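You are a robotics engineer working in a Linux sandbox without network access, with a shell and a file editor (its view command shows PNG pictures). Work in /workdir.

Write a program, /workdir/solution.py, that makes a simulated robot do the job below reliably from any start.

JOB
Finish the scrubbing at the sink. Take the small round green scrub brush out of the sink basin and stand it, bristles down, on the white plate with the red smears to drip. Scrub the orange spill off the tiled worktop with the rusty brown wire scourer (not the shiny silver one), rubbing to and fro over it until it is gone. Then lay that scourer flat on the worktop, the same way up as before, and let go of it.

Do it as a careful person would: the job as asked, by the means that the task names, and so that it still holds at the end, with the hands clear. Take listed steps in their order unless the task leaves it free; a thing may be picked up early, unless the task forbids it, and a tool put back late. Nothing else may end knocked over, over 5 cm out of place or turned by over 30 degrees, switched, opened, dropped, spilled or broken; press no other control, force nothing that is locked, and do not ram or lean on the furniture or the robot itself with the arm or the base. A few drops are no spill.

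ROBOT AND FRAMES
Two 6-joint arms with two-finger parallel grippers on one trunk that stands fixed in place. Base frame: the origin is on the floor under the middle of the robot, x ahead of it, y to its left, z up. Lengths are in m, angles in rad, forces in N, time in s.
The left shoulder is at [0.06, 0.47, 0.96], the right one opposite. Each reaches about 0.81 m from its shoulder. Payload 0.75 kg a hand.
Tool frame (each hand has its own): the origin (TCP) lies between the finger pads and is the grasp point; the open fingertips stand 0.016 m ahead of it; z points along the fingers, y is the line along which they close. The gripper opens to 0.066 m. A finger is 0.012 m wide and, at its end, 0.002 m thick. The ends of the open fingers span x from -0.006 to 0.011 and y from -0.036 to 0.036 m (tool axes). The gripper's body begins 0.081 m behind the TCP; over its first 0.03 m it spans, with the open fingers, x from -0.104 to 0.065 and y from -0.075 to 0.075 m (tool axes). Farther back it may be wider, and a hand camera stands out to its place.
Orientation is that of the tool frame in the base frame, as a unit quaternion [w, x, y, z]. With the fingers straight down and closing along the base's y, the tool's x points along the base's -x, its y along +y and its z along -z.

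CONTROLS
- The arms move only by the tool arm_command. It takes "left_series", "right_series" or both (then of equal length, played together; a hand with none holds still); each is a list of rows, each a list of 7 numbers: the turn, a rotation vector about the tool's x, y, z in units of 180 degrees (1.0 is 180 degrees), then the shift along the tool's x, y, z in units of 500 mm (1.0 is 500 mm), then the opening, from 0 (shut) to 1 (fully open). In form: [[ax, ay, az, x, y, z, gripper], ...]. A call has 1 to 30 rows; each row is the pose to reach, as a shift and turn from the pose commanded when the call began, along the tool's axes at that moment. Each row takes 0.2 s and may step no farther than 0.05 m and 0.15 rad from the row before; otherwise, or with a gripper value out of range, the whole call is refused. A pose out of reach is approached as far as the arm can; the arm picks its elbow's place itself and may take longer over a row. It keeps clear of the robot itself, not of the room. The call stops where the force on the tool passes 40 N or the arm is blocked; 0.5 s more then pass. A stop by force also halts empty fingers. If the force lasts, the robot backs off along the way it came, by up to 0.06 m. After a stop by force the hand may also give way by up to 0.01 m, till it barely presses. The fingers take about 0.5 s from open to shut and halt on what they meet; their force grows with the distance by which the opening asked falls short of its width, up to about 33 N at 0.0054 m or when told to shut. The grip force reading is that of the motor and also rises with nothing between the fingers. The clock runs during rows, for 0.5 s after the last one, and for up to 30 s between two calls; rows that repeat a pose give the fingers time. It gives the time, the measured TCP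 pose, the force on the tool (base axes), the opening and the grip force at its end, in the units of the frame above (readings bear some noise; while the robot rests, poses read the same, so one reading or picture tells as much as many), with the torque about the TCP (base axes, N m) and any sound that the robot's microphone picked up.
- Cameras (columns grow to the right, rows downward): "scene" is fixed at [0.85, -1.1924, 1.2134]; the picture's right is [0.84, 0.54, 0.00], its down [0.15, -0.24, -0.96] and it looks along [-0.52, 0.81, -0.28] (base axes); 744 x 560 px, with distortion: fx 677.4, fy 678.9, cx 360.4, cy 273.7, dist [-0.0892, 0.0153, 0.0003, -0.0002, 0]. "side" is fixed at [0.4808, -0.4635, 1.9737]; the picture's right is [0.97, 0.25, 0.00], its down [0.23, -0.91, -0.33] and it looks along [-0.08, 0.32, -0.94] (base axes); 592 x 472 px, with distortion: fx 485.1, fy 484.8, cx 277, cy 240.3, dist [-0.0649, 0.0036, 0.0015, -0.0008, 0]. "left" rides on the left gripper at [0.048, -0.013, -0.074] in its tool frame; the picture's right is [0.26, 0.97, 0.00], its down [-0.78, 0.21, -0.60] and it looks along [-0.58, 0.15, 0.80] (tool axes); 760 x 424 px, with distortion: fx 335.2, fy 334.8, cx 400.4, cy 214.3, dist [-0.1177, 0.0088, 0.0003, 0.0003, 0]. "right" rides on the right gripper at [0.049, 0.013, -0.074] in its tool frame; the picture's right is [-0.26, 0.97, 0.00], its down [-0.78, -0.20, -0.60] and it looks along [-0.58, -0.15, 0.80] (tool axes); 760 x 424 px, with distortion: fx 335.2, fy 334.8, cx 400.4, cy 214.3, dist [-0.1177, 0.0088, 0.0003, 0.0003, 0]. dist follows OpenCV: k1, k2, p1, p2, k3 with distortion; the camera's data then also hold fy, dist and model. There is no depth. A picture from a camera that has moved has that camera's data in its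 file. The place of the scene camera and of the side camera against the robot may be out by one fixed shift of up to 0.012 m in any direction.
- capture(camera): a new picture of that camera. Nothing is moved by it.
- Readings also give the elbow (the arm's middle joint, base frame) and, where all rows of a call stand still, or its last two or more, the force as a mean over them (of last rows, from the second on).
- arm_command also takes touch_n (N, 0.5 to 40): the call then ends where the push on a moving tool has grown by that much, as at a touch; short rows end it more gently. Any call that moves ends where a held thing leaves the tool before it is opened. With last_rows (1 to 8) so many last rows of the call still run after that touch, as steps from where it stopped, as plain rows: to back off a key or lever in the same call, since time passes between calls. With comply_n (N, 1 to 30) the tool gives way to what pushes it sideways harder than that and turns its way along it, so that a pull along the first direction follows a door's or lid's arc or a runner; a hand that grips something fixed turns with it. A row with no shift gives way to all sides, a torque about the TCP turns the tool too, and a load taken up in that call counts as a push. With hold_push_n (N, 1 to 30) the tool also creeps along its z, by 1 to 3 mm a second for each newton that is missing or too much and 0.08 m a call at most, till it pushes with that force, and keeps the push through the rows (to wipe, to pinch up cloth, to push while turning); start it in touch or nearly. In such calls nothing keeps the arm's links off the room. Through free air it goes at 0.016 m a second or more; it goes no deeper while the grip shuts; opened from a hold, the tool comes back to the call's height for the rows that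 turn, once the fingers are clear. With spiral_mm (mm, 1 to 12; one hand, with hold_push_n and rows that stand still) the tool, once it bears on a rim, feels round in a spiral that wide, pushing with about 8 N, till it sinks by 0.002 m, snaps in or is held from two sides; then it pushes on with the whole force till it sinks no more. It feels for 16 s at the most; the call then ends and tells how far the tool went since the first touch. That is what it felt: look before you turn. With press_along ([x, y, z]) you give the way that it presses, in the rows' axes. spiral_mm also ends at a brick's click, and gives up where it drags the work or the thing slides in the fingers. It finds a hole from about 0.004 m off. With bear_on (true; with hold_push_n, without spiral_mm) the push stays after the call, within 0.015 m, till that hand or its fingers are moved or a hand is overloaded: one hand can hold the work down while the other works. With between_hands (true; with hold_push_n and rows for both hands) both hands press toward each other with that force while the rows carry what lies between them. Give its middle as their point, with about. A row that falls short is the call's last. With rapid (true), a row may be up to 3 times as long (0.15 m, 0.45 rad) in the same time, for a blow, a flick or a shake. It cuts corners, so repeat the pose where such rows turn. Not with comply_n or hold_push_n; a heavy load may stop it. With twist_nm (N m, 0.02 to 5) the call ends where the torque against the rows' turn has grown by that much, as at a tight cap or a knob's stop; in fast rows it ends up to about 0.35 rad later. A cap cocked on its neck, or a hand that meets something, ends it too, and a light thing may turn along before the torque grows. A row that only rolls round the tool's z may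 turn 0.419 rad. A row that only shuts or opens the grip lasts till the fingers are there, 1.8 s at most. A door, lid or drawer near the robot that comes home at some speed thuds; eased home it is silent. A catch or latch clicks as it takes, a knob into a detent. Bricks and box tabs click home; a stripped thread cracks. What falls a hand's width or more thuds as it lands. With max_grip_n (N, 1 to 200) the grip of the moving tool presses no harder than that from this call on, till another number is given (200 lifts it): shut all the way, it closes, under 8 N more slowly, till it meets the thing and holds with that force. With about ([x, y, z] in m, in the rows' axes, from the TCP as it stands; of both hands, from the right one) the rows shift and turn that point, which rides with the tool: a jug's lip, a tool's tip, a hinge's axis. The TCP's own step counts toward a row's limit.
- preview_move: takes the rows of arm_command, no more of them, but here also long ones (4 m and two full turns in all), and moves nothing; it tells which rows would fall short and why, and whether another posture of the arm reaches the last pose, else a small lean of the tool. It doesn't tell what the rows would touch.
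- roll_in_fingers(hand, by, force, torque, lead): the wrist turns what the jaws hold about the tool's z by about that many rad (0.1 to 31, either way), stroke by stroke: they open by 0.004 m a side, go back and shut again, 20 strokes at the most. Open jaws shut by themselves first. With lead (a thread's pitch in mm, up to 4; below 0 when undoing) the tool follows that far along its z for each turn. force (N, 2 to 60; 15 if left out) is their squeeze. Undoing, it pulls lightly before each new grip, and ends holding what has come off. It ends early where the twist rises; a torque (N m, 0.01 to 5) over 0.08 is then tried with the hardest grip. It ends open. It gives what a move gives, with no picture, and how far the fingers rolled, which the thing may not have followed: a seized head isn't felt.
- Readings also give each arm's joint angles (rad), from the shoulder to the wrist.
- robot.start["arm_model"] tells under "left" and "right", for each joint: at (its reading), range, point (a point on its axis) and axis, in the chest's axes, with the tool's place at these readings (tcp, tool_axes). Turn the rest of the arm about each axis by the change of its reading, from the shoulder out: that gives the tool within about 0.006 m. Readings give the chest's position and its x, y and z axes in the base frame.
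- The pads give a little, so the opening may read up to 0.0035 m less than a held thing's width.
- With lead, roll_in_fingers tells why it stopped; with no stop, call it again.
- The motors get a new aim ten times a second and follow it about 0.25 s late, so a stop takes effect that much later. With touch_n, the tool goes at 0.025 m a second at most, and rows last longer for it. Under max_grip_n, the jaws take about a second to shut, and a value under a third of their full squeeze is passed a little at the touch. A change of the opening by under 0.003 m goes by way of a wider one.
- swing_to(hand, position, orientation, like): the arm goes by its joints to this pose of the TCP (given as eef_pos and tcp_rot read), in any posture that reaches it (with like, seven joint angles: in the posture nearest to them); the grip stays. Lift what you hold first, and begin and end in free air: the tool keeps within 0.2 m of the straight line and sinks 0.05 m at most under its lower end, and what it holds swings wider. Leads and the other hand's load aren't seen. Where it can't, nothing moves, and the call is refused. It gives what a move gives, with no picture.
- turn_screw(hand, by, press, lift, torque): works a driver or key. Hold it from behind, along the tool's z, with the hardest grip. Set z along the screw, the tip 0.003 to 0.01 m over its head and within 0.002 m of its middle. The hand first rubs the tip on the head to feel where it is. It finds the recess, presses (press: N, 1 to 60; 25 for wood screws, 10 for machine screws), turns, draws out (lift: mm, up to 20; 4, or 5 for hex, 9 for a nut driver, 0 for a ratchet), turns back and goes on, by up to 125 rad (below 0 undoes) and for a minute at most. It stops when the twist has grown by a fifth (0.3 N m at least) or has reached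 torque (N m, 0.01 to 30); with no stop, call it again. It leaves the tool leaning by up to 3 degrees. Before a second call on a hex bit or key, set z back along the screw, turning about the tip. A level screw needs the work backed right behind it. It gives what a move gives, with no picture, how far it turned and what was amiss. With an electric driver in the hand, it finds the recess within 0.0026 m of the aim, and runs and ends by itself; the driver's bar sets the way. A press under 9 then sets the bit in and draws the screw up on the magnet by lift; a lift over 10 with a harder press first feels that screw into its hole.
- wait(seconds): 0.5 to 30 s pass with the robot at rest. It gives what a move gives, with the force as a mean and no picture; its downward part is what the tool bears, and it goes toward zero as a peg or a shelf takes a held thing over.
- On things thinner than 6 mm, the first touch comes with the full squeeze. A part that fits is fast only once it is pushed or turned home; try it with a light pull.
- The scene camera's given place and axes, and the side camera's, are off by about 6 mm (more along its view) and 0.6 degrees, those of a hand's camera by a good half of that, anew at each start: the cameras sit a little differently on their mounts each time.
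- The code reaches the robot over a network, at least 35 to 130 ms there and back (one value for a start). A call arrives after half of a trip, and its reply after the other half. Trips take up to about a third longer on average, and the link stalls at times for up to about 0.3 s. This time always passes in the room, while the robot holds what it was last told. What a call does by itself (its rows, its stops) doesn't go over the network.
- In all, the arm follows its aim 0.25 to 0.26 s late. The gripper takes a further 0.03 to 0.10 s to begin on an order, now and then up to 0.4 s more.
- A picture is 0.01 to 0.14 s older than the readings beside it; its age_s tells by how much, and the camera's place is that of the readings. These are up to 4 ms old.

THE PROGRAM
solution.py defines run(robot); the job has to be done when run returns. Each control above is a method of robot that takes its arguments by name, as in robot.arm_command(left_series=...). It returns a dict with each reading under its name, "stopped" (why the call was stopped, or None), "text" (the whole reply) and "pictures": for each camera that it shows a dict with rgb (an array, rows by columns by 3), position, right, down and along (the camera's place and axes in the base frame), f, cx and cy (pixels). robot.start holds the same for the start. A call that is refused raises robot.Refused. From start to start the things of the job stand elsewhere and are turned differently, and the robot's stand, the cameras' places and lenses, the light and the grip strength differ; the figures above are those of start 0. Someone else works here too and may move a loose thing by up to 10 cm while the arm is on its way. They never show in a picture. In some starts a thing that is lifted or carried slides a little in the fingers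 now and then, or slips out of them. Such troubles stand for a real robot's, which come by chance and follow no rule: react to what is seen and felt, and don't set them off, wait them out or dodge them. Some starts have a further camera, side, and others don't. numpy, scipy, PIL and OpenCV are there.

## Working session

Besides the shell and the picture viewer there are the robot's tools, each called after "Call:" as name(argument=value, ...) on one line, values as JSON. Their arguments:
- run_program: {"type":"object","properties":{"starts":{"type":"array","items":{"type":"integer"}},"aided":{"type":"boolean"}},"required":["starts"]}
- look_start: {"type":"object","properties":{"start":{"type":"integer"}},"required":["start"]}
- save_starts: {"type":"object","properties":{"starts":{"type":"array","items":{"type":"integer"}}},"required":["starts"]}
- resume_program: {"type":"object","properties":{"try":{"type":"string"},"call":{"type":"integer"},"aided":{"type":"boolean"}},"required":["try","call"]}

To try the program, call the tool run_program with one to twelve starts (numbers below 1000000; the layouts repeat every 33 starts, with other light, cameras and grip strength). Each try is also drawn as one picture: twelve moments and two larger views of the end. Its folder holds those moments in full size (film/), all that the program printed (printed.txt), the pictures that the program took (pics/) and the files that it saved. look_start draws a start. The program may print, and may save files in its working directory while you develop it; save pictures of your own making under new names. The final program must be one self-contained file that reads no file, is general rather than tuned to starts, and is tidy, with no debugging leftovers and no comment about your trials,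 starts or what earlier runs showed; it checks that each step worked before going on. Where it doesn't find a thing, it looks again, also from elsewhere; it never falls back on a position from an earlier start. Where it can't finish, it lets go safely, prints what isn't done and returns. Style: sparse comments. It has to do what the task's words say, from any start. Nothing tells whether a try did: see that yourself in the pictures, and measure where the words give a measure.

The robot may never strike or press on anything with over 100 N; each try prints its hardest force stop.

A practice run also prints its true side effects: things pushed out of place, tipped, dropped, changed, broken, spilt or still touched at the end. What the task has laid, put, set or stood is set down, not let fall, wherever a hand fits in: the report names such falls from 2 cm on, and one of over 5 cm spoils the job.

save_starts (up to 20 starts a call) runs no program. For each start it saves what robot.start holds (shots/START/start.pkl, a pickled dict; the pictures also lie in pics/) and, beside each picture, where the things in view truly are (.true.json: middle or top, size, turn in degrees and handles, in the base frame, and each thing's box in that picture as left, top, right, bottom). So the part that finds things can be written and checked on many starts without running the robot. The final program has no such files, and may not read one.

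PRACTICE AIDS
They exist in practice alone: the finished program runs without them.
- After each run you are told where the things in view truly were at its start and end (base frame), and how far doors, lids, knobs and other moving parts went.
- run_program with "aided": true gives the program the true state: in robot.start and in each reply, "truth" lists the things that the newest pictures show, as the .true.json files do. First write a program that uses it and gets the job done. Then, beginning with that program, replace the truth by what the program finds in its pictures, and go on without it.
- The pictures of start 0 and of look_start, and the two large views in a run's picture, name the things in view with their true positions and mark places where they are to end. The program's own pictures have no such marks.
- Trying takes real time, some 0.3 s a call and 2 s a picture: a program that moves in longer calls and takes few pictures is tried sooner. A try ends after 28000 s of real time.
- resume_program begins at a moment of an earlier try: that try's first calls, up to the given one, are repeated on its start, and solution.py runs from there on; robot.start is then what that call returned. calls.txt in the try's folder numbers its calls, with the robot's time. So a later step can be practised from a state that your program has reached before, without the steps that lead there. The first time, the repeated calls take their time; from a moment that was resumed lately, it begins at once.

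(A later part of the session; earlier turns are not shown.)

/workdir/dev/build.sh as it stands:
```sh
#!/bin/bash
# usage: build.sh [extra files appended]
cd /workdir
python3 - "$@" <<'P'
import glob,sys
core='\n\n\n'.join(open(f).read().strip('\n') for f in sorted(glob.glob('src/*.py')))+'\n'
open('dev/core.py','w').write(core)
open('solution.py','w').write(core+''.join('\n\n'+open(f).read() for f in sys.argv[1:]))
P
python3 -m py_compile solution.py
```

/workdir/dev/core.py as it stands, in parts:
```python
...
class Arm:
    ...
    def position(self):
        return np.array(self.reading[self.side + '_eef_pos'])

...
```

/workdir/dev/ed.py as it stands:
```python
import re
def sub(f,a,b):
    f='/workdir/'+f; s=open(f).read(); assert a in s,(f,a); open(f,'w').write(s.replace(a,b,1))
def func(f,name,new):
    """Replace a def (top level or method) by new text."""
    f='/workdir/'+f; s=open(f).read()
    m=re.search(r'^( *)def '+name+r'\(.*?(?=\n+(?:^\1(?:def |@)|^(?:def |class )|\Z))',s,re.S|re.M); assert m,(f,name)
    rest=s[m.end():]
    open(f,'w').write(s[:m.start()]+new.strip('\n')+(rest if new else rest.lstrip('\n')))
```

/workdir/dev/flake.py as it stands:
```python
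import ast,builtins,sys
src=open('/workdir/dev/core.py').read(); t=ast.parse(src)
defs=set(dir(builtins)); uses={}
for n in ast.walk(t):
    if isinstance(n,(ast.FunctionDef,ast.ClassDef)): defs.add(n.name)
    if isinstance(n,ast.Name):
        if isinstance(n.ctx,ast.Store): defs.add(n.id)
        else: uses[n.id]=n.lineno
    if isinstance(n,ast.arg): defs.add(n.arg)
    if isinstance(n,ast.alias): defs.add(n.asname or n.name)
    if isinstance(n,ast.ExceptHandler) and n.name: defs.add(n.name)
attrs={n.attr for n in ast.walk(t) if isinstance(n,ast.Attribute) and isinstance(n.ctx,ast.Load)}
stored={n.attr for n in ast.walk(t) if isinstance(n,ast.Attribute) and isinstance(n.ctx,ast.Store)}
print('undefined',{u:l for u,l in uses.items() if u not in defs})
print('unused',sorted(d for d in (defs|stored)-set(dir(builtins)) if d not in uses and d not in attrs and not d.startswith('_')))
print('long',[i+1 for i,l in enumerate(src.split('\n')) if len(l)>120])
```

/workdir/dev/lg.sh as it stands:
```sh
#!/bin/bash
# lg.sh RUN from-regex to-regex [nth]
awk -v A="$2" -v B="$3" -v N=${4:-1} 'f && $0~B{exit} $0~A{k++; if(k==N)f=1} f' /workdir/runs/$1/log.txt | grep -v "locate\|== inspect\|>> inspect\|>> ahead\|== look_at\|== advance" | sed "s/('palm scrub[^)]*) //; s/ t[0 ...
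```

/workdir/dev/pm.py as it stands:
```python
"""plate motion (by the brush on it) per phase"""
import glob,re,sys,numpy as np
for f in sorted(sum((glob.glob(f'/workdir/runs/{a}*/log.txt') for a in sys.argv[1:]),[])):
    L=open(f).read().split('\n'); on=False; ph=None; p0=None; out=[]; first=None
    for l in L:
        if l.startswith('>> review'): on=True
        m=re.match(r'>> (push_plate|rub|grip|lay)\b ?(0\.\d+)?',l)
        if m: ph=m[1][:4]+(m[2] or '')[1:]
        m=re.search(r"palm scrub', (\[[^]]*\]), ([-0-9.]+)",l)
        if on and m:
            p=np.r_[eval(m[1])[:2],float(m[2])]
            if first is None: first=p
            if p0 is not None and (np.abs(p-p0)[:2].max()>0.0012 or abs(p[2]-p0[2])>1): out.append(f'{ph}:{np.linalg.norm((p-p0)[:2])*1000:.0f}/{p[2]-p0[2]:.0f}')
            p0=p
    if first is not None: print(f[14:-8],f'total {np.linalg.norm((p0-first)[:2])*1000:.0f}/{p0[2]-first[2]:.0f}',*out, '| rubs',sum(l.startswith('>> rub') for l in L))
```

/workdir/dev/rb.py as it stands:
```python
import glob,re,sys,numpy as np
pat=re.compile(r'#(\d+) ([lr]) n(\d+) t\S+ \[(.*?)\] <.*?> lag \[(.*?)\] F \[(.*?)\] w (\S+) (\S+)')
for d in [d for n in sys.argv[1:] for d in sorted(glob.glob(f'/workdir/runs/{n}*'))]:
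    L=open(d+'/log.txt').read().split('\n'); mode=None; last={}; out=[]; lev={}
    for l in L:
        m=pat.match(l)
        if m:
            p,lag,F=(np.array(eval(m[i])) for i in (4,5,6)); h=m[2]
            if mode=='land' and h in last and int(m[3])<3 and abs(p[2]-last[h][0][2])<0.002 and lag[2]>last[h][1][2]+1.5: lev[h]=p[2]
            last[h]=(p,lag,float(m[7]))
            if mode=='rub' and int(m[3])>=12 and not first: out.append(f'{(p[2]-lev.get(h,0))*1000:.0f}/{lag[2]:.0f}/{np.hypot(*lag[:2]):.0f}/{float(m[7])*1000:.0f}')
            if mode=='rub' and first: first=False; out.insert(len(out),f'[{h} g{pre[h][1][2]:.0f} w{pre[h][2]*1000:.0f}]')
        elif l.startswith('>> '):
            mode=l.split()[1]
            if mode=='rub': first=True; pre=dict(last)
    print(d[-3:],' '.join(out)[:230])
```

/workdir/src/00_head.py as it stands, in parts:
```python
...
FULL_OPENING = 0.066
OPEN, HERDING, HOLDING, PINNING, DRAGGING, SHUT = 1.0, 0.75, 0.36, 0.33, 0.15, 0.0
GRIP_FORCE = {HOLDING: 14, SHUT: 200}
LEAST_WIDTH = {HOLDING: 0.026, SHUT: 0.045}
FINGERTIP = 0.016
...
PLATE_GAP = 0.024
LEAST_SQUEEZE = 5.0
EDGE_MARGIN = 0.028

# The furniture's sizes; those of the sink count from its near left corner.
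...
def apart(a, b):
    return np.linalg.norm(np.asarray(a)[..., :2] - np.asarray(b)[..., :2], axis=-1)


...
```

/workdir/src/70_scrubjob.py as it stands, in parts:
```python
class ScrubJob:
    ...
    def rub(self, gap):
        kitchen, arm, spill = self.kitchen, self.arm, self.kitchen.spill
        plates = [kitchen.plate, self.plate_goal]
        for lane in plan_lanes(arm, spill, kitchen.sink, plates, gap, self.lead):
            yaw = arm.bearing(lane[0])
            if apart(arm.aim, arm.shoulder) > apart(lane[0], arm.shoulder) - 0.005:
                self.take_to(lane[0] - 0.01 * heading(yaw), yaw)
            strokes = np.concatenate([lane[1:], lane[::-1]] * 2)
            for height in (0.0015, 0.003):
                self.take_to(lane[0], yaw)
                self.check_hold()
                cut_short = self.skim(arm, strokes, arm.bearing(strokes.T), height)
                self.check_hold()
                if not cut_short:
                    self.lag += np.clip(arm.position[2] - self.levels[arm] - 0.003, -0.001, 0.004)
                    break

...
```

```bash
cd /workdir/dev; cat > p.py <<'E'
from ed import *
sub('src/00_head.py','1.0, 0.75, 0.36, 0.33, 0.15, 0.0','1.0, 0.75, 0.345, 0.33, 0.15, 0.0')
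sub('src/00_head.py','HOLDING: 0.026,','HOLDING: 0.024,')
sub('src/70_scrubjob.py','''np.concatenate([lane[1:], lane[::-1]] * 2)''','''np.concatenate([lane[1:], lane[::-1]] * np.clip(15 // (len(lane) - 1), 2, 5))''')
sub('src/70_scrubjob.py','''                    self.lag += np.clip(arm.position[2] - self.levels[arm] - 0.003, -0.001, 0.004)
''','''                    rise = 0.003 if apart(arm.position, arm.aim) > TIP_DRAG else 0.001
                    self.lag += np.clip(arm.position[2] - self.levels[arm] - 0.003, -rise, 0.004)
''')
sub('src/00_head.py','''LEAST_SQUEEZE = 5.0
''','''LEAST_SQUEEZE = 5.0
TIP_DRAG = 0.012
''')
E
python3 p.py; cd ..; dev/build.sh dev/dbg.py; python3 dev/flake.py; python3 -c "
import numpy as np
lane=np.zeros((3,2)); print(np.concatenate([lane[1:], lane[::-1]] * np.clip(15 // (len(lane) - 1), 2, 5)).shape)"
```

```text
undefined {}
unused []
long []
(25, 2)
```

```bash
cd /workdir/dev; cat > p.py <<'E'
from ed import *
sub('src/70_scrubjob.py','''np.clip(15 // (len(lane) - 1), 2, 5))''','''min(max(15 // (len(lane) - 1), 2), 5))''')
E
python3 p.py; cd ..; dev/build.sh dev/dbg.py; python3 dev/flake.py
```

```text
undefined {}
unused []
long []
```

Call:
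run_program(starts=[134,152,156,164,170,176,178,179,182,186,189,190], aided=true)

```text
start 134: the program ran to its end; ended at 433 s after 270 calls; force stops 1, the hardest at 40 N; side effects: none; picture: runs/086_start134/film.png
truly, at the start (base frame, m): palm scrub brush middle [0.7, -0.432, 0.723], turned 153.0 degrees; side plate middle [0.55, -0.08, 0.913], turned -90.0 degrees; worn rusty scourer middle [0.373, 0.2, 0.92], turned -106.0 degrees; tiled worktop top [0.62, 0.57, 0.903], turned -90.0 degrees; cereal bowl middle [0.6, 0.3, 0.937], turned -90.0 degrees; top drawer middle [0.552, 0.12, 0.767], slid to 0.0 (shut 0.0, open 0.64); dish brush middle [0.685, 0.075, 0.923], turned -86.0 degrees
truly, at the end (base frame, m): palm scrub brush middle [0.579, -0.068, 0.936], turned -171.0 degrees; side plate middle [0.582, -0.074, 0.913], turned -85.0 degrees; worn rusty scourer middle [0.362, -0.026, 0.92]; tiled worktop top [0.62, 0.57, 0.903], turned -90.0 degrees; rubber sink stopper middle [0.37, 0.55, 0.917], turned -90.0 degrees; sponge middle [0.4, 0.75, 0.919], turned -90.0 degrees; cereal bowl middle [0.6, 0.3, 0.937], turned -90.0 degrees
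truly, parts that move: top drawer slides from 0 (shut) to 640 (open) mm: 0 at the start, 0 to 0 on the way, 0 at the end; cream cleanser flip lid turns from 0 (shut) to 150 (open) degrees: -0 at the start, -0 to -0 on the way, -0 at the end; tap spout turns from 0 (shut) to 55 (open) degrees: 0 at the start, 0 to 0 on the way, 0 at the end; temperature knob turns from 0 (shut) to 80 (open) degrees: -0 at the start, -0 to -0 on the way, -0 at the end; tap lever turns from 0 (shut) to 28 (open) degrees: 0 at the start, 0 to 0 on the way, 0 at the end; dispenser neck turns from 0 (shut) to 60 (open) degrees: 0 at the start, 0 to 0 on the way, 0 at the end; soap pump slides from 0 (shut) to 13 (open) mm: -0 at the start, -0 to -0 on the way, -0 at the end; left sink cupboard door turns from 0 (shut) to 88 (open) degrees: 0 at the start, 0 to 0 on the way, 0 at the end
Trying again: the brush is no longer where it was.
Trying again: the scourer is not in the fingers.
real 1044 s; failures: ['the brush is no longer where it was', 'the scourer is not in the fingers']

start 152: the program ran to its end; ended at 326 s after 203 calls; force stops 0; side effects: none; picture: runs/086_start152/film.png
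truly, at the start (base frame, m): palm scrub brush middle [0.629, -0.222, 0.723], turned -52.0 degrees; side plate middle [0.55, 0.12, 0.913], turned -90.0 degrees; worn rusty scourer middle [0.314, 0.232, 0.92], turned -61.0 degrees; dish brush middle [0.685, 0.275, 0.923], turned -86.0 degrees; top drawer middle [0.552, 0.32, 0.767], slid to 0.0 (shut 0.0, open 0.64); cereal bowl middle [0.6, 0.5, 0.937], turned -90.0 degrees; dish rack middle [0.68, -0.975, 0.966], turned 0.0 degrees
truly, at the end (base frame, m): palm scrub brush middle [0.575, 0.113, 0.936], turned 133.0 degrees; side plate middle [0.579, 0.117, 0.913], turned -91.0 degrees; worn rusty scourer middle [0.339, 0.194, 0.92]; cereal bowl middle [0.6, 0.5, 0.937], turned -90.0 degrees; rubber sink stopper middle [0.37, 0.75, 0.917], turned -90.0 degrees; top drawer middle [0.552, 0.32, 0.767], slid to 0.0 (shut 0.0, open 0.64)
truly, parts that move: top drawer slides from 0 (shut) to 640 (open) mm: 0 at the start, 0 to 0 on the way, 0 at the end; cream cleanser flip lid turns from 0 (shut) to 150 (open) degrees: -0 at the start, -0 to -0 on the way, -0 at the end; tap spout turns from 0 (shut) to 55 (open) degrees: 0 at the start, 0 to 0 on the way, 0 at the end; temperature knob turns from 0 (shut) to 80 (open) degrees: -0 at the start, -0 to -0 on the way, -0 at the end; tap lever turns from 0 (shut) to 28 (open) degrees: 0 at the start, 0 to 0 on the way, 0 at the end; left sink cupboard door turns from 0 (shut) to 88 (open) degrees: 0 at the start, 0 to 0 on the way, 0 at the end; second drawer slides from 0 (shut) to 640 (open) mm: 0 at the start, 0 to 0 on the way, 0 at the end; spray bottle trigger turns from 0 (shut) to 20 (open) degrees: -0 at the start, -0 to -0 on the way, -0 at the end
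real 810 s; failures: []

start 156: the program ran to its end; ended at 318 s after 185 calls; force stops 0; side effects: none; picture: runs/086_start156/film.png
truly, at the start (base frame, m): palm scrub brush middle [0.716, -0.213, 0.723], turned -179.0 degrees; side plate middle [0.55, 0.12, 0.913], turned -90.0 degrees; worn rusty scourer middle [0.342, 0.352, 0.92], turned 76.0 degrees; tiled worktop top [0.62, 0.77, 0.903], turned -90.0 degrees; dish brush middle [0.685, 0.275, 0.923], turned -86.0 degrees; top drawer middle [0.552, 0.32, 0.767], slid to 0.0 (shut 0.0, open 0.64); cereal bowl middle [0.6, 0.5, 0.937], turned -90.0 degrees
truly, at the end (base frame, m): palm scrub brush middle [0.583, 0.131, 0.936], turned 173.0 degrees; side plate middle [0.578, 0.118, 0.913], turned -90.0 degrees; worn rusty scourer middle [0.345, 0.2, 0.92]; cereal bowl middle [0.6, 0.5, 0.937], turned -90.0 degrees; rubber sink stopper middle [0.37, 0.75, 0.917], turned -90.0 degrees; top drawer middle [0.552, 0.32, 0.767], slid to 0.0 (shut 0.0, open 0.64)
truly, parts that move: top drawer slides from 0 (shut) to 640 (open) mm: 0 at the start, 0 to 0 on the way, 0 at the end; cream cleanser flip lid turns from 0 (shut) to 150 (open) degrees: -0 at the start, -0 to -0 on the way, -0 at the end; tap spout turns from 0 (shut) to 55 (open) degrees: 0 at the start, 0 to 0 on the way, 0 at the end; temperature knob turns from 0 (shut) to 80 (open) degrees: -0 at the start, -0 to -0 on the way, -0 at the end; tap lever turns from 0 (shut) to 28 (open) degrees: 0 at the start, 0 to 0 on the way, 0 at the end; soap pump slides from 0 (shut) to 13 (open) mm: -0 at the start, -0 to -0 on the way, -0 at the end; spray bottle trigger turns from 0 (shut) to 20 (open) degrees: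 -0 at the start, -0 to -0 on the way, -0 at the end; second drawer slides from 0 (shut) to 640 (open) mm: 0 at the start, 0 to 0 on the way, 0 at the end
real 743 s; failures: []

start 164: the program ran to its end; ended at 433 s after 255 calls; force stops 1, the hardest at 40 N; side effects: none; picture: runs/086_start164/film.png
truly, at the start (base frame, m): palm scrub brush middle [0.649, -0.415, 0.723], turned 32.0 degrees; side plate middle [0.55, -0.08, 0.913], turned -90.0 degrees; worn rusty scourer middle [0.393, 0.157, 0.92], turned 139.0 degrees; tiled worktop top [0.62, 0.57, 0.903], turned -90.0 degrees; cereal bowl middle [0.6, 0.3, 0.937], turned -90.0 degrees; top drawer middle [0.552, 0.12, 0.767], slid to 0.0 (shut 0.0, open 0.64); dish brush middle [0.685, 0.075, 0.923], turned -86.0 degrees
truly, at the end (base frame, m): palm scrub brush middle [0.575, -0.082, 0.936], turned 38.0 degrees; side plate middle [0.583, -0.072, 0.913], turned -82.0 degrees; worn rusty scourer middle [0.318, 0.025, 0.92]; rubber sink stopper middle [0.37, 0.55, 0.917], turned -90.0 degrees; sponge middle [0.4, 0.75, 0.919], turned -90.0 degrees; cereal bowl middle [0.6, 0.3, 0.937], turned -90.0 degrees
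truly, parts that move: top drawer slides from 0 (shut) to 640 (open) mm: 0 at the start, 0 to 0 on the way, 0 at the end; cream cleanser flip lid turns from 0 (shut) to 150 (open) degrees: -0 at the start, -0 to -0 on the way, -0 at the end; tap spout turns from 0 (shut) to 55 (open) degrees: 0 at the start, 0 to 0 on the way, 0 at the end; temperature knob turns from 0 (shut) to 80 (open) degrees: -0 at the start, -0 to -0 on the way, -0 at the end; tap lever turns from 0 (shut) to 28 (open) degrees: 0 at the start, 0 to 0 on the way, 0 at the end; dispenser neck turns from 0 (shut) to 60 (open) degrees: 0 at the start, 0 to 0 on the way, 0 at the end; soap pump slides from 0 (shut) to 13 (open) mm: -0 at the start, -0 to -0 on the way, -0 at the end; left sink cupboard door turns from 0 (shut) to 88 (open) degrees: 0 at the start, 0 to 0 on the way, 0 at the end
real 1090 s; failures: []

start 170: the program ran to its end; ended at 316 s after 183 calls; force stops 0; side effects: none; picture: runs/086_start170/film.png
truly, at the start (base frame, m): palm scrub brush middle [0.57, -0.289, 0.723], turned 79.0 degrees; side plate middle [0.6, 0.17, 0.913], turned -90.0 degrees; worn rusty scourer middle [0.404, 0.294, 0.92], turned -165.0 degrees; tiled worktop top [0.67, 0.82, 0.903], turned -90.0 degrees; top drawer middle [0.602, 0.37, 0.767], slid to 0.0 (shut 0.0, open 0.64); dish brush middle [0.735, 0.325, 0.923], turned -86.0 degrees
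truly, at the end (base frame, m): palm scrub brush middle [0.623, 0.165, 0.936], turned -11.0 degrees; side plate middle [0.625, 0.168, 0.913], turned -90.0 degrees; worn rusty scourer middle [0.371, 0.191, 0.921]; cereal bowl middle [0.65, 0.55, 0.937], turned -90.0 degrees; rubber sink stopper middle [0.42, 0.8, 0.917], turned -90.0 degrees; top drawer middle [0.602, 0.37, 0.767], slid to 0.0 (shut 0.0, open 0.64)
truly, parts that move: top drawer slides from 0 (shut) to 640 (open) mm: 0 at the start, 0 to 0 on the way, 0 at the end; cream cleanser flip lid turns from 0 (shut) to 150 (open) degrees: -0 at the start, -0 to -0 on the way, -0 at the end; tap spout turns from 0 (shut) to 55 (open) degrees: 0 at the start, 0 to 0 on the way, 0 at the end; temperature knob turns from 0 (shut) to 80 (open) degrees: -0 at the start, -0 to -0 on the way, -0 at the end; tap lever turns from 0 (shut) to 28 (open) degrees: 0 at the start, 0 to 0 on the way, 0 at the end; soap pump slides from 0 (shut) to 13 (open) mm: -0 at the start, -0 to -0 on the way, -0 at the end; spray bottle trigger turns from 0 (shut) to 20 (open) degrees: -0 at the start, -0 to -0 on the way, -0 at the end; second drawer slides from 0 (shut) to 640 (open) mm: 0 at the start, 0 to 0 on the way, 0 at the end
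real 778 s; failures: []

start 176: the program ran to its end; ended at 288 s after 168 calls; force stops 1, the hardest at 40 N; side effects: old scourer tipped; old scourer on the floor; old scourer was dropped, not set down; picture: runs/086_start176/film.png
truly, at the start (base frame, m): palm scrub brush middle [0.643, -0.409, 0.723], turned 136.0 degrees; side plate middle [0.55, -0.08, 0.913], turned -90.0 degrees; worn rusty scourer middle [0.355, 0.196, 0.92], turned -148.0 degrees; tiled worktop top [0.62, 0.57, 0.903], turned -90.0 degrees; cereal bowl middle [0.6, 0.3, 0.937], turned -90.0 degrees; top drawer middle [0.552, 0.12, 0.767], slid to 0.0 (shut 0.0, open 0.64); dish brush middle [0.685, 0.075, 0.923], turned -86.0 degrees
truly, at the end (base frame, m): palm scrub brush middle [0.573, -0.068, 0.936], turned -140.0 degrees; side plate middle [0.575, -0.074, 0.913], turned -86.0 degrees; worn rusty scourer middle [-0.21, -0.527, 0.018]; tiled worktop top [0.62, 0.57, 0.903], turned -90.0 degrees; rubber sink stopper middle [0.37, 0.55, 0.917], turned -90.0 degrees; sponge middle [0.4, 0.75, 0.919], turned -90.0 degrees; cereal bowl middle [0.6, 0.3, 0.937], turned -90.0 degrees
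truly, parts that move: top drawer slides from 0 (shut) to 640 (open) mm: 0 at the start, 0 to 0 on the way, 0 at the end; cream cleanser flip lid turns from 0 (shut) to 150 (open) degrees: -0 at the start, -0 to -0 on the way, -0 at the end; tap spout turns from 0 (shut) to 55 (open) degrees: 0 at the start, 0 to 0 on the way, 0 at the end; temperature knob turns from 0 (shut) to 80 (open) degrees: -0 at the start, -0 to -0 on the way, -0 at the end; tap lever turns from 0 (shut) to 28 (open) degrees: 0 at the start, 0 to 0 on the way, 0 at the end; left sink cupboard door turns from 0 (shut) to 88 (open) degrees: 0 at the start, 0 to 0 on the way, 0 at the end; second drawer slides from 0 (shut) to 640 (open) mm: 0 at the start, 0 to 0 on the way, 0 at the end; spray bottle trigger turns from 0 (shut) to 20 (open) degrees: -0 at the start, -0 to -0 on the way, -0 at the end
Trying again: the scourer is not in the fingers.
Not done: scrubbing the spill away and laying the scourer flat (the rusty scourer was not found).
real 669 s; failures: ['the rusty scourer was not found', 'the scourer is not in the fingers']

start 178: the program ran to its end; ended at 323 s after 184 calls; force stops 0; side effects: none; picture: runs/086_start178/film.png
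truly, at the start (base frame, m): palm scrub brush middle [0.509, -0.405, 0.723], turned 89.0 degrees; side plate middle [0.55, -0.08, 0.913], turned -90.0 degrees; worn rusty scourer middle [0.368, 0.042, 0.92], turned 100.0 degrees; tiled worktop top [0.62, 0.57, 0.903], turned -90.0 degrees; top drawer middle [0.552, 0.12, 0.767], slid to 0.0 (shut 0.0, open 0.64); dish brush middle [0.685, 0.075, 0.923], turned -86.0 degrees; cereal bowl middle [0.6, 0.3, 0.937], turned -90.0 degrees
truly, at the end (base frame, m): palm scrub brush middle [0.573, -0.074, 0.936], turned 45.0 degrees; side plate middle [0.573, -0.076, 0.913], turned -87.0 degrees; worn rusty scourer middle [0.341, -0.002, 0.92]; rubber sink stopper middle [0.37, 0.55, 0.917], turned -90.0 degrees; sponge middle [0.4, 0.75, 0.919], turned -90.0 degrees; cereal bowl middle [0.6, 0.3, 0.937], turned -90.0 degrees
truly, parts that move: top drawer slides from 0 (shut) to 640 (open) mm: 0 at the start, 0 to 0 on the way, 0 at the end; cream cleanser flip lid turns from 0 (shut) to 150 (open) degrees: -0 at the start, -0 to -0 on the way, -0 at the end; tap spout turns from 0 (shut) to 55 (open) degrees: 0 at the start, 0 to 0 on the way, 0 at the end; temperature knob turns from 0 (shut) to 80 (open) degrees: -0 at the start, -0 to -0 on the way, -0 at the end; left sink cupboard door turns from 0 (shut) to 88 (open) degrees: 0 at the start, 0 to 0 on the way, 0 at the end; tap lever turns from 0 (shut) to 28 (open) degrees: 0 at the start, 0 to 0 on the way, 0 at the end
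real 767 s; failures: []

start 179: the program ran to its end; ended at 359 s after 212 calls; force stops 0; side effects: none; picture: runs/086_start179/film.png
truly, at the start (base frame, m): palm scrub brush middle [0.694, -0.185, 0.723], turned -113.0 degrees; side plate middle [0.55, 0.12, 0.913], turned -90.0 degrees; worn rusty scourer middle [0.391, 0.235, 0.92], turned 12.0 degrees; tiled worktop top [0.62, 0.77, 0.903], turned -90.0 degrees; dish brush middle [0.685, 0.275, 0.923], turned -86.0 degrees; top drawer middle [0.552, 0.32, 0.767], slid to 0.0 (shut 0.0, open 0.64); cereal bowl middle [0.6, 0.5, 0.937], turned -90.0 degrees; dish rack middle [0.68, -0.975, 0.966], turned 0.0 degrees
truly, at the end (base frame, m): palm scrub brush middle [0.58, 0.113, 0.936], turned -39.0 degrees; side plate middle [0.577, 0.116, 0.913], turned -92.0 degrees; worn rusty scourer middle [0.361, 0.165, 0.921]; tiled worktop top [0.62, 0.77, 0.903], turned -90.0 degrees; cereal bowl middle [0.6, 0.5, 0.937], turned -90.0 degrees; rubber sink stopper middle [0.37, 0.75, 0.917], turned -90.0 degrees; top drawer middle [0.552, 0.32, 0.767], slid to 0.0 (shut 0.0, open 0.64)
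truly, parts that move: top drawer slides from 0 (shut) to 640 (open) mm: 0 at the start, 0 to 0 on the way, 0 at the end; cream cleanser flip lid turns from 0 (shut) to 150 (open) degrees: -0 at the start, -0 to -0 on the way, -0 at the end; tap spout turns from 0 (shut) to 55 (open) degrees: 0 at the start, 0 to 0 on the way, 0 at the end; temperature knob turns from 0 (shut) to 80 (open) degrees: -0 at the start, -0 to -0 on the way, -0 at the end; tap lever turns from 0 (shut) to 28 (open) degrees: 0 at the start, 0 to 0 on the way, 0 at the end; dispenser neck turns from 0 (shut) to 60 (open) degrees: 0 at the start, 0 to 0 on the way, 0 at the end; soap pump slides from 0 (shut) to 13 (open) mm: -0 at the start, -0 to -0 on the way, -0 at the end; second drawer slides from 0 (shut) to 640 (open) mm: 0 at the start, 0 to 0 on the way, 0 at the end
real 971 s; failures: []

start 182: the program ran to its end; ended at 307 s after 179 calls; force stops 0; side effects: none; picture: runs/086_start182/film.png
truly, at the start (base frame, m): palm scrub brush middle [0.54, -0.185, 0.723], turned 150.0 degrees; side plate middle [0.55, 0.12, 0.913], turned -90.0 degrees; worn rusty scourer middle [0.43, 0.368, 0.92], turned -133.0 degrees; tiled worktop top [0.62, 0.77, 0.903], turned -90.0 degrees; cereal bowl middle [0.6, 0.5, 0.937], turned -90.0 degrees; dish brush middle [0.685, 0.275, 0.923], turned -86.0 degrees; top drawer middle [0.552, 0.32, 0.767], slid to 0.0 (shut 0.0, open 0.64)
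truly, at the end (base frame, m): palm scrub brush middle [0.574, 0.123, 0.936], turned 145.0 degrees; side plate middle [0.575, 0.123, 0.913], turned -90.0 degrees; worn rusty scourer middle [0.342, 0.167, 0.921]; tiled worktop top [0.62, 0.77, 0.903], turned -90.0 degrees; cereal bowl middle [0.6, 0.5, 0.937], turned -90.0 degrees; rubber sink stopper middle [0.37, 0.75, 0.917], turned -90.0 degrees; top drawer middle [0.552, 0.32, 0.767], slid to 0.0 (shut 0.0, open 0.64)
truly, parts that move: top drawer slides from 0 (shut) to 640 (open) mm: 0 at the start, 0 to 0 on the way, 0 at the end; cream cleanser flip lid turns from 0 (shut) to 150 (open) degrees: -0 at the start, -0 to -0 on the way, -0 at the end; tap spout turns from 0 (shut) to 55 (open) degrees: 0 at the start, 0 to 0 on the way, 0 at the end; second drawer slides from 0 (shut) to 640 (open) mm: 0 at the start, 0 to 0 on the way, 0 at the end; spray bottle trigger turns from 0 (shut) to 20 (open) degrees: -0 at the start, -0 to -0 on the way, -0 at the end
real 796 s; failures: []

start 186: the program ran to its end; ended at 293 s after 177 calls; force stops 0; side effects: none; picture: runs/086_start186/film.png
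truly, at the start (base frame, m): palm scrub brush middle [0.621, -0.42, 0.723], turned -122.0 degrees; side plate middle [0.55, -0.08, 0.913], turned -90.0 degrees; worn rusty scourer middle [0.29, 0.026, 0.92], turned 86.0 degrees; tap spout middle [0.76, -0.55, 1.256], turned to 0.0 degrees (shut 0.0, open 55.0); top drawer middle [0.552, 0.12, 0.767], slid to 0.0 (shut 0.0, open 0.64); cereal bowl middle [0.6, 0.3, 0.937], turned -90.0 degrees; dish brush middle [0.685, 0.075, 0.923], turned -86.0 degrees
truly, at the end (base frame, m): palm scrub brush middle [0.578, -0.082, 0.936], turned -140.0 degrees; side plate middle [0.577, -0.08, 0.913], turned -91.0 degrees; worn rusty scourer middle [0.328, 0.022, 0.92]; rubber sink stopper middle [0.37, 0.55, 0.917], turned -90.0 degrees; sponge middle [0.4, 0.75, 0.919], turned -90.0 degrees; cereal bowl middle [0.6, 0.3, 0.937], turned -90.0 degrees
truly, parts that move: tap spout turns from 0 (shut) to 55 (open) degrees: 0 at the start, 0 to 0 on the way, 0 at the end; top drawer slides from 0 (shut) to 640 (open) mm: 0 at the start, 0 to 0 on the way, 0 at the end; cream cleanser flip lid turns from 0 (shut) to 150 (open) degrees: -0 at the start, -0 to -0 on the way, -0 at the end; temperature knob turns from 0 (shut) to 80 (open) degrees: -0 at the start, -0 to -0 on the way, -0 at the end; tap lever turns from 0 (shut) to 28 (open) degrees: 0 at the start, 0 to 0 on the way, 0 at the end; soap pump slides from 0 (shut) to 13 (open) mm: -0 at the start, -0 to -0 on the way, -0 at the end; left sink cupboard door turns from 0 (shut) to 88 (open) degrees: 0 at the start, 0 to 0 on the way, 0 at the end; spray bottle trigger turns from 0 (shut) to 20 (open) degrees: -0 at the start, -0 to -0 on the way, -0 at the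 end
real 754 s; failures: []

start 189: the program ran to its end; ended at 300 s after 180 calls; force stops 0; side effects: none; picture: runs/086_start189/film.png
truly, at the start (base frame, m): palm scrub brush middle [0.716, -0.213, 0.723], turned -179.0 degrees; side plate middle [0.55, 0.12, 0.913], turned -90.0 degrees; worn rusty scourer middle [0.342, 0.352, 0.92], turned 76.0 degrees; tiled worktop top [0.62, 0.77, 0.903], turned -90.0 degrees; dish brush middle [0.685, 0.275, 0.923], turned -86.0 degrees; top drawer middle [0.552, 0.32, 0.767], slid to 0.0 (shut 0.0, open 0.64); cereal bowl middle [0.6, 0.5, 0.937], turned -90.0 degrees
truly, at the end (base frame, m): palm scrub brush middle [0.579, 0.126, 0.936], turned -61.0 degrees; side plate middle [0.577, 0.121, 0.913], turned -91.0 degrees; worn rusty scourer middle [0.331, 0.166, 0.92]; cereal bowl middle [0.6, 0.5, 0.937], turned -90.0 degrees; rubber sink stopper middle [0.37, 0.75, 0.917], turned -90.0 degrees; top drawer middle [0.552, 0.32, 0.767], slid to 0.0 (shut 0.0, open 0.64)
truly, parts that move: top drawer slides from 0 (shut) to 640 (open) mm: 0 at the start, 0 to 0 on the way, 0 at the end; cream cleanser flip lid turns from 0 (shut) to 150 (open) degrees: -0 at the start, -0 to -0 on the way, -0 at the end; tap spout turns from 0 (shut) to 55 (open) degrees: 0 at the start, 0 to 0 on the way, 0 at the end; temperature knob turns from 0 (shut) to 80 (open) degrees: -0 at the start, -0 to -0 on the way, -0 at the end; tap lever turns from 0 (shut) to 28 (open) degrees: 0 at the start, 0 to 0 on the way, 0 at the end; soap pump slides from 0 (shut) to 13 (open) mm: -0 at the start, -0 to -0 on the way, -0 at the end; second drawer slides from 0 (shut) to 640 (open) mm: 0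 at the start, 0 to 0 on the way, 0 at the end; spray bottle trigger turns from 0 (shut) to 20 (open) degrees: -0 at the start, -0 to -0 on the way, -0 at the end
real 739 s; failures: []

start 190: the program ran to its end; ended at 41 s after 24 calls; force stops 0; side effects: none; picture: runs/086_start190/film.png
truly, at the start (base frame, m): palm scrub brush middle [0.675, -0.209, 0.723], turned 115.0 degrees; side plate middle [0.55, 0.17, 0.913], turned -90.0 degrees; worn rusty scourer middle [0.367, 0.304, 0.92], turned 150.0 degrees; dish brush middle [0.685, 0.325, 0.923], turned -86.0 degrees; cereal bowl middle [0.6, 0.55, 0.937], turned -90.0 degrees
truly, at the end (base frame, m): palm scrub brush middle [0.74, -0.133, 0.723], turned 119.0 degrees; side plate middle [0.55, 0.17, 0.913], turned -90.0 degrees; worn rusty scourer middle [0.367, 0.304, 0.92], turned 150.0 degrees; cereal bowl middle [0.6, 0.55, 0.937], turned -90.0 degrees; top drawer middle [0.552, 0.37, 0.767], slid to 0.0 (shut 0.0, open 0.64); dish brush middle [0.685, 0.325, 0.923], turned -86.0 degrees
truly, parts that move: top drawer slides from 0 (shut) to 640 (open) mm: 0 at the start, 0 to 0 on the way, 0 at the end; cream cleanser flip lid turns from 0 (shut) to 150 (open) degrees: -0 at the start, -0 to -0 on the way, -0 at the end; tap spout turns from 0 (shut) to 55 (open) degrees: 0 at the start, 0 to 0 on the way, 0 at the end; temperature knob turns from 0 (shut) to 80 (open) degrees: -0 at the start, -0 to -0 on the way, -0 at the end; tap lever turns from 0 (shut) to 28 (open) degrees: 0 at the start, 0 to 0 on the way, 0 at the end; soap pump slides from 0 (shut) to 13 (open) mm: -0 at the start, -0 to -0 on the way, -0 at the end; dispenser neck turns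 from 0 (shut) to 60 (open) degrees: 0 at the start, 0 to 0 on the way, 0 at the end
Trying again: the brush is out of reach.
Not done: standing the brush on the plate, scrubbing the spill away (the brush is out of reach).
real 82 s; failures: ['the brush is out of reach']
```

```bash
cd /workdir/dev; python3 rb.py 086; python3 pm.py 086; ./lg.sh 086_start176 ">> herd" ">> seek" | cut -c1-170
```

```text
134 [r g8 w25] [r g-0 w38] -0/2/6/35 0/2/5/33 0/0/6/33 2/1/4/33 1/-0/3/33 2/-0/3/33 3/-0/2/32 2/-1/6/32 11/7/3/32 3/2/6/32 1/0/7/32
152 [l g3 w36] 1/4/5/34 1/2/4/33 2/3/2/33 2/2/2/33 3/2/3/33 1/0/3/32 3/1/3/32 1/-1/3/31 2/-1/1/31 3/-0/3/31
156 [l g4 w34] 2/5/7/33 3/5/7/32 0/2/6/32 2/4/6/31 2/3/6/30 3/3/6/30 1/1/4/29 2/1/7/29 4/2/3/29 3/1/4/29 5/3/4/29
164 [r g4 w36] 2/4/1/35 2/4/1/35 3/4/1/35 3/4/2/35 2/3/2/35 3/3/2/35 0/1/3/35 3/2/1/33 4/3/2/33 2/1/3/33 [r g2 w33] 6/4/1/33 3/4/1/33 4/4/1/33 2/4/1/33 3/4/3/33 0/1/1/33 [r g2 w33] 4/4/1/33 2/4/1/33 2/3/2/33 4/4/1/33 3/5/1/33 2/4/2/33
170 [l g2 w35] 1/3/4/34 2/4/4/34 3/3/4/34 2/3/4/32 2/2/3/31 4/3/4/29 4/4/5/25 1/2/8/25 3/3/3/25 4/5/5/24
176 [r g6 w36] 3/8/2/35 0/8/2/35 -0/8/3/35 1/8/2/35 -0/8/3/35 2/10/6/29 1/10/5/29 -1/9/6/25 -3/6/20/24
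178 [r g0 w35] -7/4/7/35 -6/4/4/35 -7/4/5/35 -6/4/6/35 -6/4/6/35 -6/4/7/35 -7/3/7/35 -6/2/6/33 -5/3/6/32 -6/4/3/32 -8/3/5/32
179 [l g1 w37] 1/4/4/37 2/3/4/37 2/3/2/37 3/3/3/37 3/3/2/37 2/2/2/37 0/-1/5/37 2/0/4/37 2/-1/3/37 5/3/2/36 [l g3 w36] 3/2/3/36 2/1/3/35 [l g-0 w36] 3/3/2/36 2/2/3/36 [l g0 w36] 2/2/4/36 2/1/3/36
182 [l g0 w37] 2/4/4/35 1/3/7/35 1/2/5/35 2/1/3/35 3/2/3/35 1/-0/5/35 2/-1/4/35 3/-0/4/35 2/-1/3/35 5/2/4/35
186 [r g1 w36] 2/4/6/35 2/4/5/35 2/3/14/35 6/5/4/34 2/3/4/32 2/3/6/32 2/2/4/30 4/3/10/30 3/3/6/30 2/2/4/29
189 [l g2 w36] 1/3/5/35 2/4/5/35 2/2/6/35 2/2/4/35 3/2/5/34 3/2/3/34 3/2/6/34 2/0/5/33 2/-0/4/33 1/-0/3/33
190 
086_start134 total 30/5 push:20/4 push:10/1 | rubs 2
086_start152 total 28/-1 push:28/-1 | rubs 1
086_start156 total 28/-1 push:28/-1 | rubs 1
086_start164 total 31/8 push:14/4 push:7/2 push:9/1 | rubs 3
086_start170 total 27/-2 push:27/-2 | rubs 1
086_start176 total 24/4 push:24/4 | rubs 1
086_start178 total 23/3 push:23/3 | rubs 1
086_start179 total 27/-2 push:27/-2 | rubs 4
086_start182 total 26/1 push:26/1 | rubs 1
086_start186 total 26/-1 push:26/-1 | rubs 1
086_start189 total 28/0 push:28/0 | rubs 1

>> herd left [.3552 .2027] [.3328 .0223 .9205] 1.447 [.1234 .9924 .0]
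#64 l n22 [.3573 .2125 .9854] y83 t0 lag [.8 -.1 2.4] Fz 3.9 | left S[.355 .196 .92] -148.0 0) f[.3516 .2006]
>> land left [.3571 .2453] y83 t-0
#66 l n3 [.3573 .2446 .9617] y83 t1 lag [1.0 -.8 1.1] Fz 1.3 
#67 l n3 [.3581 .2461 .9321] y83 t0 lag [2.0 .0 4.2] Fz 6.1 
#68 l n2 [.3576 .2464 .9254] y83 t0 lag [1.5 .3 4.0] Fz 6.5 
#69 l n1 [.3576 .2461 .9217] y83 t0 lag [1.5 .0 4.3] Fz 6.4 
#70 l n1 [.3581 .2462 .9192] y83 t0 lag [2.0 .1 5.8] Fz 13.6 
#71 l n1 [.3583 .2462 .9192] y83 t-0 lag [2.2 .1 9.8] Fz 23.8 
#72 l n1 [.3575 .2467 .9193] y83 t0 lag [.4 1.4 -1.4] Fz -7.7 
#73 l n1 [.3569 .2471 .9201] y83 t0 lag [-.2 1.8 -.6] Fz -8.1 w .05 .0 {'then': .75} 
#74 l n15 [.3413 .0639 .9194] y83 t1 lag [4.1 5.9 -1.3] Fz -2.5 w .0491 .1 
#75 l n1 [.3399 .0615 .9193] y83 t1 lag [2.7 3.5 -1.4] Fz -1.7 {'then': 1.0} 
#76 l n6 [.3395 .0689 .9801] y83 t1 lag [1.0 1.0 -10.6] Fz -7.3 
#77 l n3 [.3354 .0339 .9806] y83 t1 lag [1.4 1.7 -2.4] Fz -6.7 | left S[.336 .021 .92]) f[.3339 .0279]
 == plan_meeting ([.3328 .0223] -.7233)
>> herd right [.3339 .0279] [.3328 .0223 .9205] -.7233 [.7496 -.6618 .0]
>> park left
#79 l n16 [.3084 .4686 1.0813] y-0 t1 lag [-1.5 -1.3 1.3] Fz -2.6 
#80 r n18 [.3415 .0206 .9918] y-42 t-1 lag [.1 -.7 8.8] Fz -2.1 | right S[.336 .021 .92]) f[.3347 .0245]
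>> land right [.3685 -.0053] y-41 t-0
#82 r n4 [.3672 -.0038 .9612] y-41 t0 lag [-1.1 .8 7.0] Fz -5.8 
#83 r n3 [.3688 -.0047 .9248] y-41 t0 lag [-.8 1.5 1.6] Fz 2.9 
#84 r n1 [.3694 -.004 .9224] y-41 t0 lag [-.2 2.2 3.2] Fz 3.7 
#85 r n1 [.3691 -.0043 .9208] y-41 t0 lag [-.5 1.9 5.6] Fz 6.1 
#86 r n1 [.369 -.0043 .9209] y-41 t0 lag [-.6 1.9 9.7] Fz -1.2 
#87 r n1 [.3681 -.0062 .9223] y-41 t0 lag [-.4 -.9 -.1] Fz -8.0 
#88 r n1 [.3683 -.0059 .9236] y-41 t0 lag [-.2 -.6 1.2] Fz -7.9 w .05 .1 {'then': .75} 
#89 r n2 [.3586 .0026 .9275] y-41 t0 lag [.6 -1.4 5.1] Fz -5.7 w .0462 .6 
#90 r n1 [.3584 .0035 .9293] y-41 t0 lag [.4 -.5 6.9] Fz -1.2 {'then': 1.0} 
 == fetch ([.3328 .0223] -.7233)
#91 r n3 [.3583 .005 .923] y-42 t-17 lag [.3 1.0 .6] Fz 1.0 
#92 r n1 [.3583 .0048 .9233] y-42 t-17 lag [.3 .8 -1.8] Fz -3.9 
#93 r n1 [.3575 .0037 .9236] y-42 t-17 lag [-.5 -.3 -4.0] Fz -8.3 
#94 r n1 [.357 .003 .9249] y-41 t-17 lag [-1.0 -1.0 -4.9] Fz -8.7 
#95 r n1 [.3581 .0044 .9238] y-42 t-17 lag [.1 .4 -1.1] Fz 2.2 
>> set_stop -.7233 | right S[.333 .024 .92]) f[.3291 .029] A.03516
#97 l n15 [.2574 .0977 .9659] y-41 t54 lag [-.5 4.8 -2.2] Fz .9 
>> sight [.3296 .0296] | left S[.333 .024 .92])
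 == sight_scourer [.3366 .0381]
 == sight [.3366 .0381]
>> lower_tips [.2953 .0745] .016
#99 l n2 [.287 .0854 .9544] y-41 t55 lag [-.3 3.8 -2.2] Fz 2.7 w .0216 .1 {'then': .33} 
#100 l n3 [.2892 .0812 .937] y-42 t55 lag [1.9 -.4 3.3] Fz 5.7 w .0216 .0 
#101 l n1 [.2895 .0811 .9316] y-42 t55 lag [2.2 -.5 3.3] Fz 4.3 w .0216 .0 
>> feed -.7233 | right S[.333 .024 .92]) f[.329 .0291] A.03584
#103 l n4 [.3027 .0717 .9265] y-41 t54 lag [.4 3.4 -1.8] Fz .6 w .0216 .1 | right S[.333 .024 .92]) f[.329 .0291] A.03592
#105 l n5 [.3163 .0585 .9299] y-42 t54 lag [-1.0 3.4 -2.4] Fz 2.3 w .0216 .1 | right S[.344 .016 .921]) f[.3408 .0195] A.0211
#107 l n5 [.33 .0446 .9309] y-42 t54 lag [-2.3 2.8 -3.1] Fz 2.4 w .0216 .1 | right S[.355 .007 .922]) f[.3527 .0091] A.008823
#109 l n3 [.3361 .035 .9325] y-42 t54 lag [-4.5 .5 -2.2] Fz 2.3 w .0213 .0 | right S[.364 .002 .923]) f[.3626 .0014] A-.003044
 == feed -.003044
#111 r n1 [.3631 .001 .928] y-42 t-17 lag [5.1 -3.0 3.1] Fz .6 w .0421 8.5 {'then': .345} 
#112 l n3 [.3254 .0511 .9323] y-41 t54 lag [3.5 .0 -2.4] Fz -5.6 w .0216 .1 
#113 l n4 [.3009 .0703 .9743] y-42 t55 lag [1.5 -.6 -.4] Fz -5.6 {'then': 1.0} 
#114 r n3 [.3581 .0039 .9314] y-42 t0 lag [.1 -.1 6.5] Fz -6.1 w .0359 11.8 
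>> scrub
#115 l n12 [.36 .1429 1.0996] y-80 t11 lag [-1.9 -.7 -2.2] Fz -9.2 | left S[.358 .002 .927])
>> rub .041
#117 r n20 [.2989 -.0921 .9269] y57 t1 lag [.1 2.3 6.0] Fz 1.2 w .0359 11.8 
#118 r n1 [.3022 -.0871 .9278] y58 t1 lag [-2.0 -1.1 6.9] Fz -2.0 w .0348 12.6 
#119 r n20 [.3064 -.0866 .9264] y57 t1 lag [2.2 -.6 8.0] Fz 5.5 w .0348 11.8 
#120 r n4 [.3616 -.1362 .9255] y48 t1 lag [-1.6 4.1 7.1] Fz 2.2 w .0351 12.5 
#121 r n1 [.3652 -.1347 .9259] y48 t1 lag [-2.8 .2 7.5] Fz -.6 w .0348 12.0 
#122 r n30 [.3699 -.1365 .9238] y47 t1 lag [1.9 -1.6 7.9] Fz 2.8 w .0348 11.7 
#123 r n4 [.3052 -.0634 .9258] y59 t1 lag [.8 -2.7 7.3] Fz -1.7 w .0348 11.7 
#124 r n30 [.3421 -.0847 .9236] y54 t1 lag [2.5 -.8 7.6] Fz 5.8 w .0348 12.3 
#125 r n2 [.3076 -.0613 .9235] y59 t1 lag [3.2 -.6 7.5] Fz 5.9 w .0348 11.8 
#126 r n1 [.3136 -.0426 .9258] y59 t1 lag [1.6 -2.5 6.9] Fz -3.0 w .0348 11.5 
#127 r n30 [.3528 -.0658 .9246] y54 t1 lag [2.2 -.6 8.2] Fz 3.3 w .0348 12.1 
#128 r n2 [.3155 -.0406 .9246] y59 t1 lag [3.5 -.5 8.2] Fz 6.3 w .0348 11.7 
#129 r n1 [.3238 -.0243 .9252] y59 t1 lag [.9 -2.8 7.0] Fz -2.8 w .0348 12.0 
#130 r n28 [.3258 -.0227 .9237] y59 t1 lag [2.9 -1.2 8.0] Fz 5.0 w .0348 11.8 
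#131 r n1 [.3363 -.0039 .9267] y59 t1 lag [.6 .0 8.3] Fz 5.4 w .0313 12.7 
#132 r n30 [.3413 -.006 .9254] y59 t1 lag [5.6 -2.1 9.5] Fz 2.9 w .0289 12.0 
#133 r n1 [.3508 .0102 .927] y59 t1 lag [2.2 -3.3 10.1] Fz -2.5 w .0294 13.1 
#134 r n30 [.3531 .0116 .9243] y59 t1 lag [4.5 -1.9 9.9] Fz 1.2 w .0289 11.5 
#135 r n1 [.3716 .0223 .9271] y58 t4 lag [-2.1 -1.1 10.6] Fz -1.5 w .0292 12.8 
#136 r n24 [.3798 .0213 .9227] y57 t4 lag [6.1 -2.1 8.7] Fz 1.2 w .0254 12.2 
#137 r n6 [.3104 -.105 .927] y55 t2 lag [.8 4.5 9.5] Fz 3.4 w .0262 14.2 
#138 r n1 [.3119 -.1036 .9271] y55 t1 lag [-1.4 -.3 9.6] Fz .7 w .0262 14.1 
#139 r n30 [.3328 -.1056 .9212] y54 t1 lag [19.5 -2.3 6.2] Fz 4.9 w .0243 3.5 stopped in row 23 (right hand): the held 
#140 r n9 [.3359 -.1072 .9218] y53 t1 lag [22.6 -3.9 6.8] Fz 3.5 w .0267 2.7 stopped in row 2 (right hand): the held th
#141 r n9 [.3391 -.108 .9228] y53 t1 lag [25.8 -4.7 7.8] Fz 4.5 w .0267 2.4 stopped in row 2 (right hand): the held thi
#142 r n9 [.3662 -.1437 .9238] y46 t1 lag [52.9 -40.4 8.8] Fz -2.7 w .0227 .1 stopped in row 5 (right hand): the held t
!! rub the scourer is not in the fingers
!! scrub the scourer is not in the fingers
>> let_go
>> is_between_fingers | right S[-.214 -.519 .035]) fNone
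 == is_between_fingers False
#144 r n1 [.3663 -.1424 .9244] y47 t1 lag [.1 1.3 .6] Fz -1.9 {'then': 1.0} 
#145 r n4 [.3661 -.1428 .9773] y46 t0 lag [-.1 .9 -6.5] Fz -8.7 
 == let_go [.3661 -.1428 .9773]
```

```bash
cd /workdir/dev; tail -42 ../runs/086_start190/log.txt | cut -c1-220; grep -m2 "seek_white\|locate" ../runs/086_start190/log.txt
```

```text
   == seek Brush{middle=[0.6744, -0.2048, 0.7173] yaw=2 axes=<y115 t-180 l-0> axis=[-0.0003, -0.0002, 1.0] upright=True floor=0.696 misfit=0.174 share=1}
>> is_done Brush{middle=[0.6744, -0.2048, 0.7173] yaw=2 axes=<y115 t-180 l-0> axis=[-0.0003, -0.0002, 1.0] upright=True floor=0.696 misfit=0.174 share=1}
   == is_done False
>> choose Brush{middle=[0.6744, -0.2048, 0.7173] yaw=2 axes=<y115 t-180 l-0> axis=[-0.0003, -0.0002, 1.0] upright=True floor=0.696 misfit=0.174 share=1}
   == plan_brush_move (inf, None, None)
   == plan_brush_move (6.349, <y58 t35 l-5>, <y53 t35 l-5>)
   == choose (right, [0.4226, -0.0106, 0.915])
>> pick right Brush{middle=[0.6744, -0.2048, 0.7173] yaw=2 axes=<y115 t-180 l-0> axis=[-0.0003, -0.0002, 1.0] upright=True floor=0.696 misfit=0.174 share=1} [0.4226, -0.0106, 0.915]
   == plan_brush_move (6.349, <y58 t35 l-5>, <y53 t35 l-5>)
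#16 r n16 t27.0 [0.6342, -0.2507, 0.7833] <y58 t35 l-4> lag [-3.9, 2.2, 1.4] F [-17.1, -5.1, 6.7] w 0.066 0.0  
#17 pic right ('palm scrub', [0.696, -0.184, 0.723], 117.0, 0) ('worn rusty', [0.367, 0.304, 0.92], 150.0, 0)
   == find_brush Brush{middle=[0.6921, -0.1836, 0.7218] yaw=2.012 axes=<y115 t180 l-0> axis=[-0.0028, 0.0004, 1.0] upright=True floor=0.696 misfit=0.1551 share=1}
   == plan_brush_move (9.68, <y54 t40 l-10>, <y49 t40 l-10>)
#18 r n18 t31.5 [0.641, -0.2323, 0.7843] <y54 t40 l-9> lag [-3.3, -0.3, 2.0] F [-15.8, -4.6, 6.2] w 0.066 0.0  
#19 pic right ('palm scrub', [0.74, -0.133, 0.723], 119.0, 0) ('worn rusty', [0.367, 0.304, 0.92], 150.0, 0)
   == find_brush Brush{middle=[0.7381, -0.1281, 0.7221] yaw=1.987 axes=<y114 t180 l-0> axis=[-0.0034, 0.0012, 1.0] upright=True floor=0.696 misfit=0.1651 share=1}
   == plan_brush_move (inf, None, None)
!! pick the brush is out of reach
>> put right
#20 r n1 t32.5 [0.6416, -0.2323, 0.7839] <y54 t40 l-9> lag [-2.7, -0.3, 1.6] F [-14.8, -4.0, 6.6] w 0.066 0.0 {'then': 1.0} 
#21 r n6 t34.3 [0.6094, -0.2584, 0.8318] <y54 t41 l-9> lag [-1.1, 4.7, -3.3] F [17.2, 6.4, -8.2] w 0.066 0.1  
>> seek ([0.6744, -0.2048, 0.724])
>> search ([0.6744, -0.2048, 0.724]) -0.1
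>> look_at right [0.6744, -0.2048, 0.724] 0.36 0.985 -0.1
#22 r n14 t37.8 [0.5206, -0.2353, 0.9909] <y24 t6 l1> lag [-1.1, -1.0, 1.7] F [-18.4, -10.4, -6.5] w 0.066 0.2  
#23 pic right ('palm scrub', [0.74, -0.133, 0.723], 119.0, 0) ('worn rusty', [0.367, 0.304, 0.92], 150.0, 0)
   == look_at View
   == find_brush Brush{middle=[0.7397, -0.1284, 0.7174] yaw=2.053 axes=<y118 t180 l-0> axis=[-0.0008, 0.0003, 1.0] upright=True floor=0.696 misfit=0.1851 share=1}
   == search Brush{middle=[0.7397, -0.1284, 0.7174] yaw=2.053 axes=<y118 t180 l-0> axis=[-0.0008, 0.0003, 1.0] upright=True floor=0.696 misfit=0.1851 share=1}
   == seek Brush{middle=[0.7397, -0.1284, 0.7174] yaw=2.053 axes=<y118 t180 l-0> axis=[-0.0008, 0.0003, 1.0] upright=True floor=0.696 misfit=0.1851 share=1}
>> is_done Brush{middle=[0.7397, -0.1284, 0.7174] yaw=2.053 axes=<y118 t180 l-0> axis=[-0.0008, 0.0003, 1.0] upright=True floor=0.696 misfit=0.1851 share=1}
   == is_done False
>> choose Brush{middle=[0.7397, -0.1284, 0.7174] yaw=2.053 axes=<y118 t180 l-0> axis=[-0.0008, 0.0003, 1.0] upright=True floor=0.696 misfit=0.1851 share=1}
   == plan_brush_move (inf, None, None)
   == plan_brush_move (inf, None, None)
   == choose (None, None)
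>> draw_near Brush{middle=[0.7397, -0.1284, 0.7174] yaw=2.053 axes=<y118 t180 l-0> axis=[-0.0008, 0.0003, 1.0] upright=True floor=0.696 misfit=0.1851 share=1}
!! draw_near the brush is out of reach
!! do the brush is out of reach
>> park left
>> park right
#24 r n12 t41.2 [0.3097, -0.4711, 1.0834] <y0 t1 l1> lag [-0.1, -1.0, 3.4] F [12.0, -0.1, 5.0] w 0.066 0.0  
>> seek_white right WhiteEdge chain 0.3 sink
   == locate ([0.3959, 0.0223, 0.0], 1)
```

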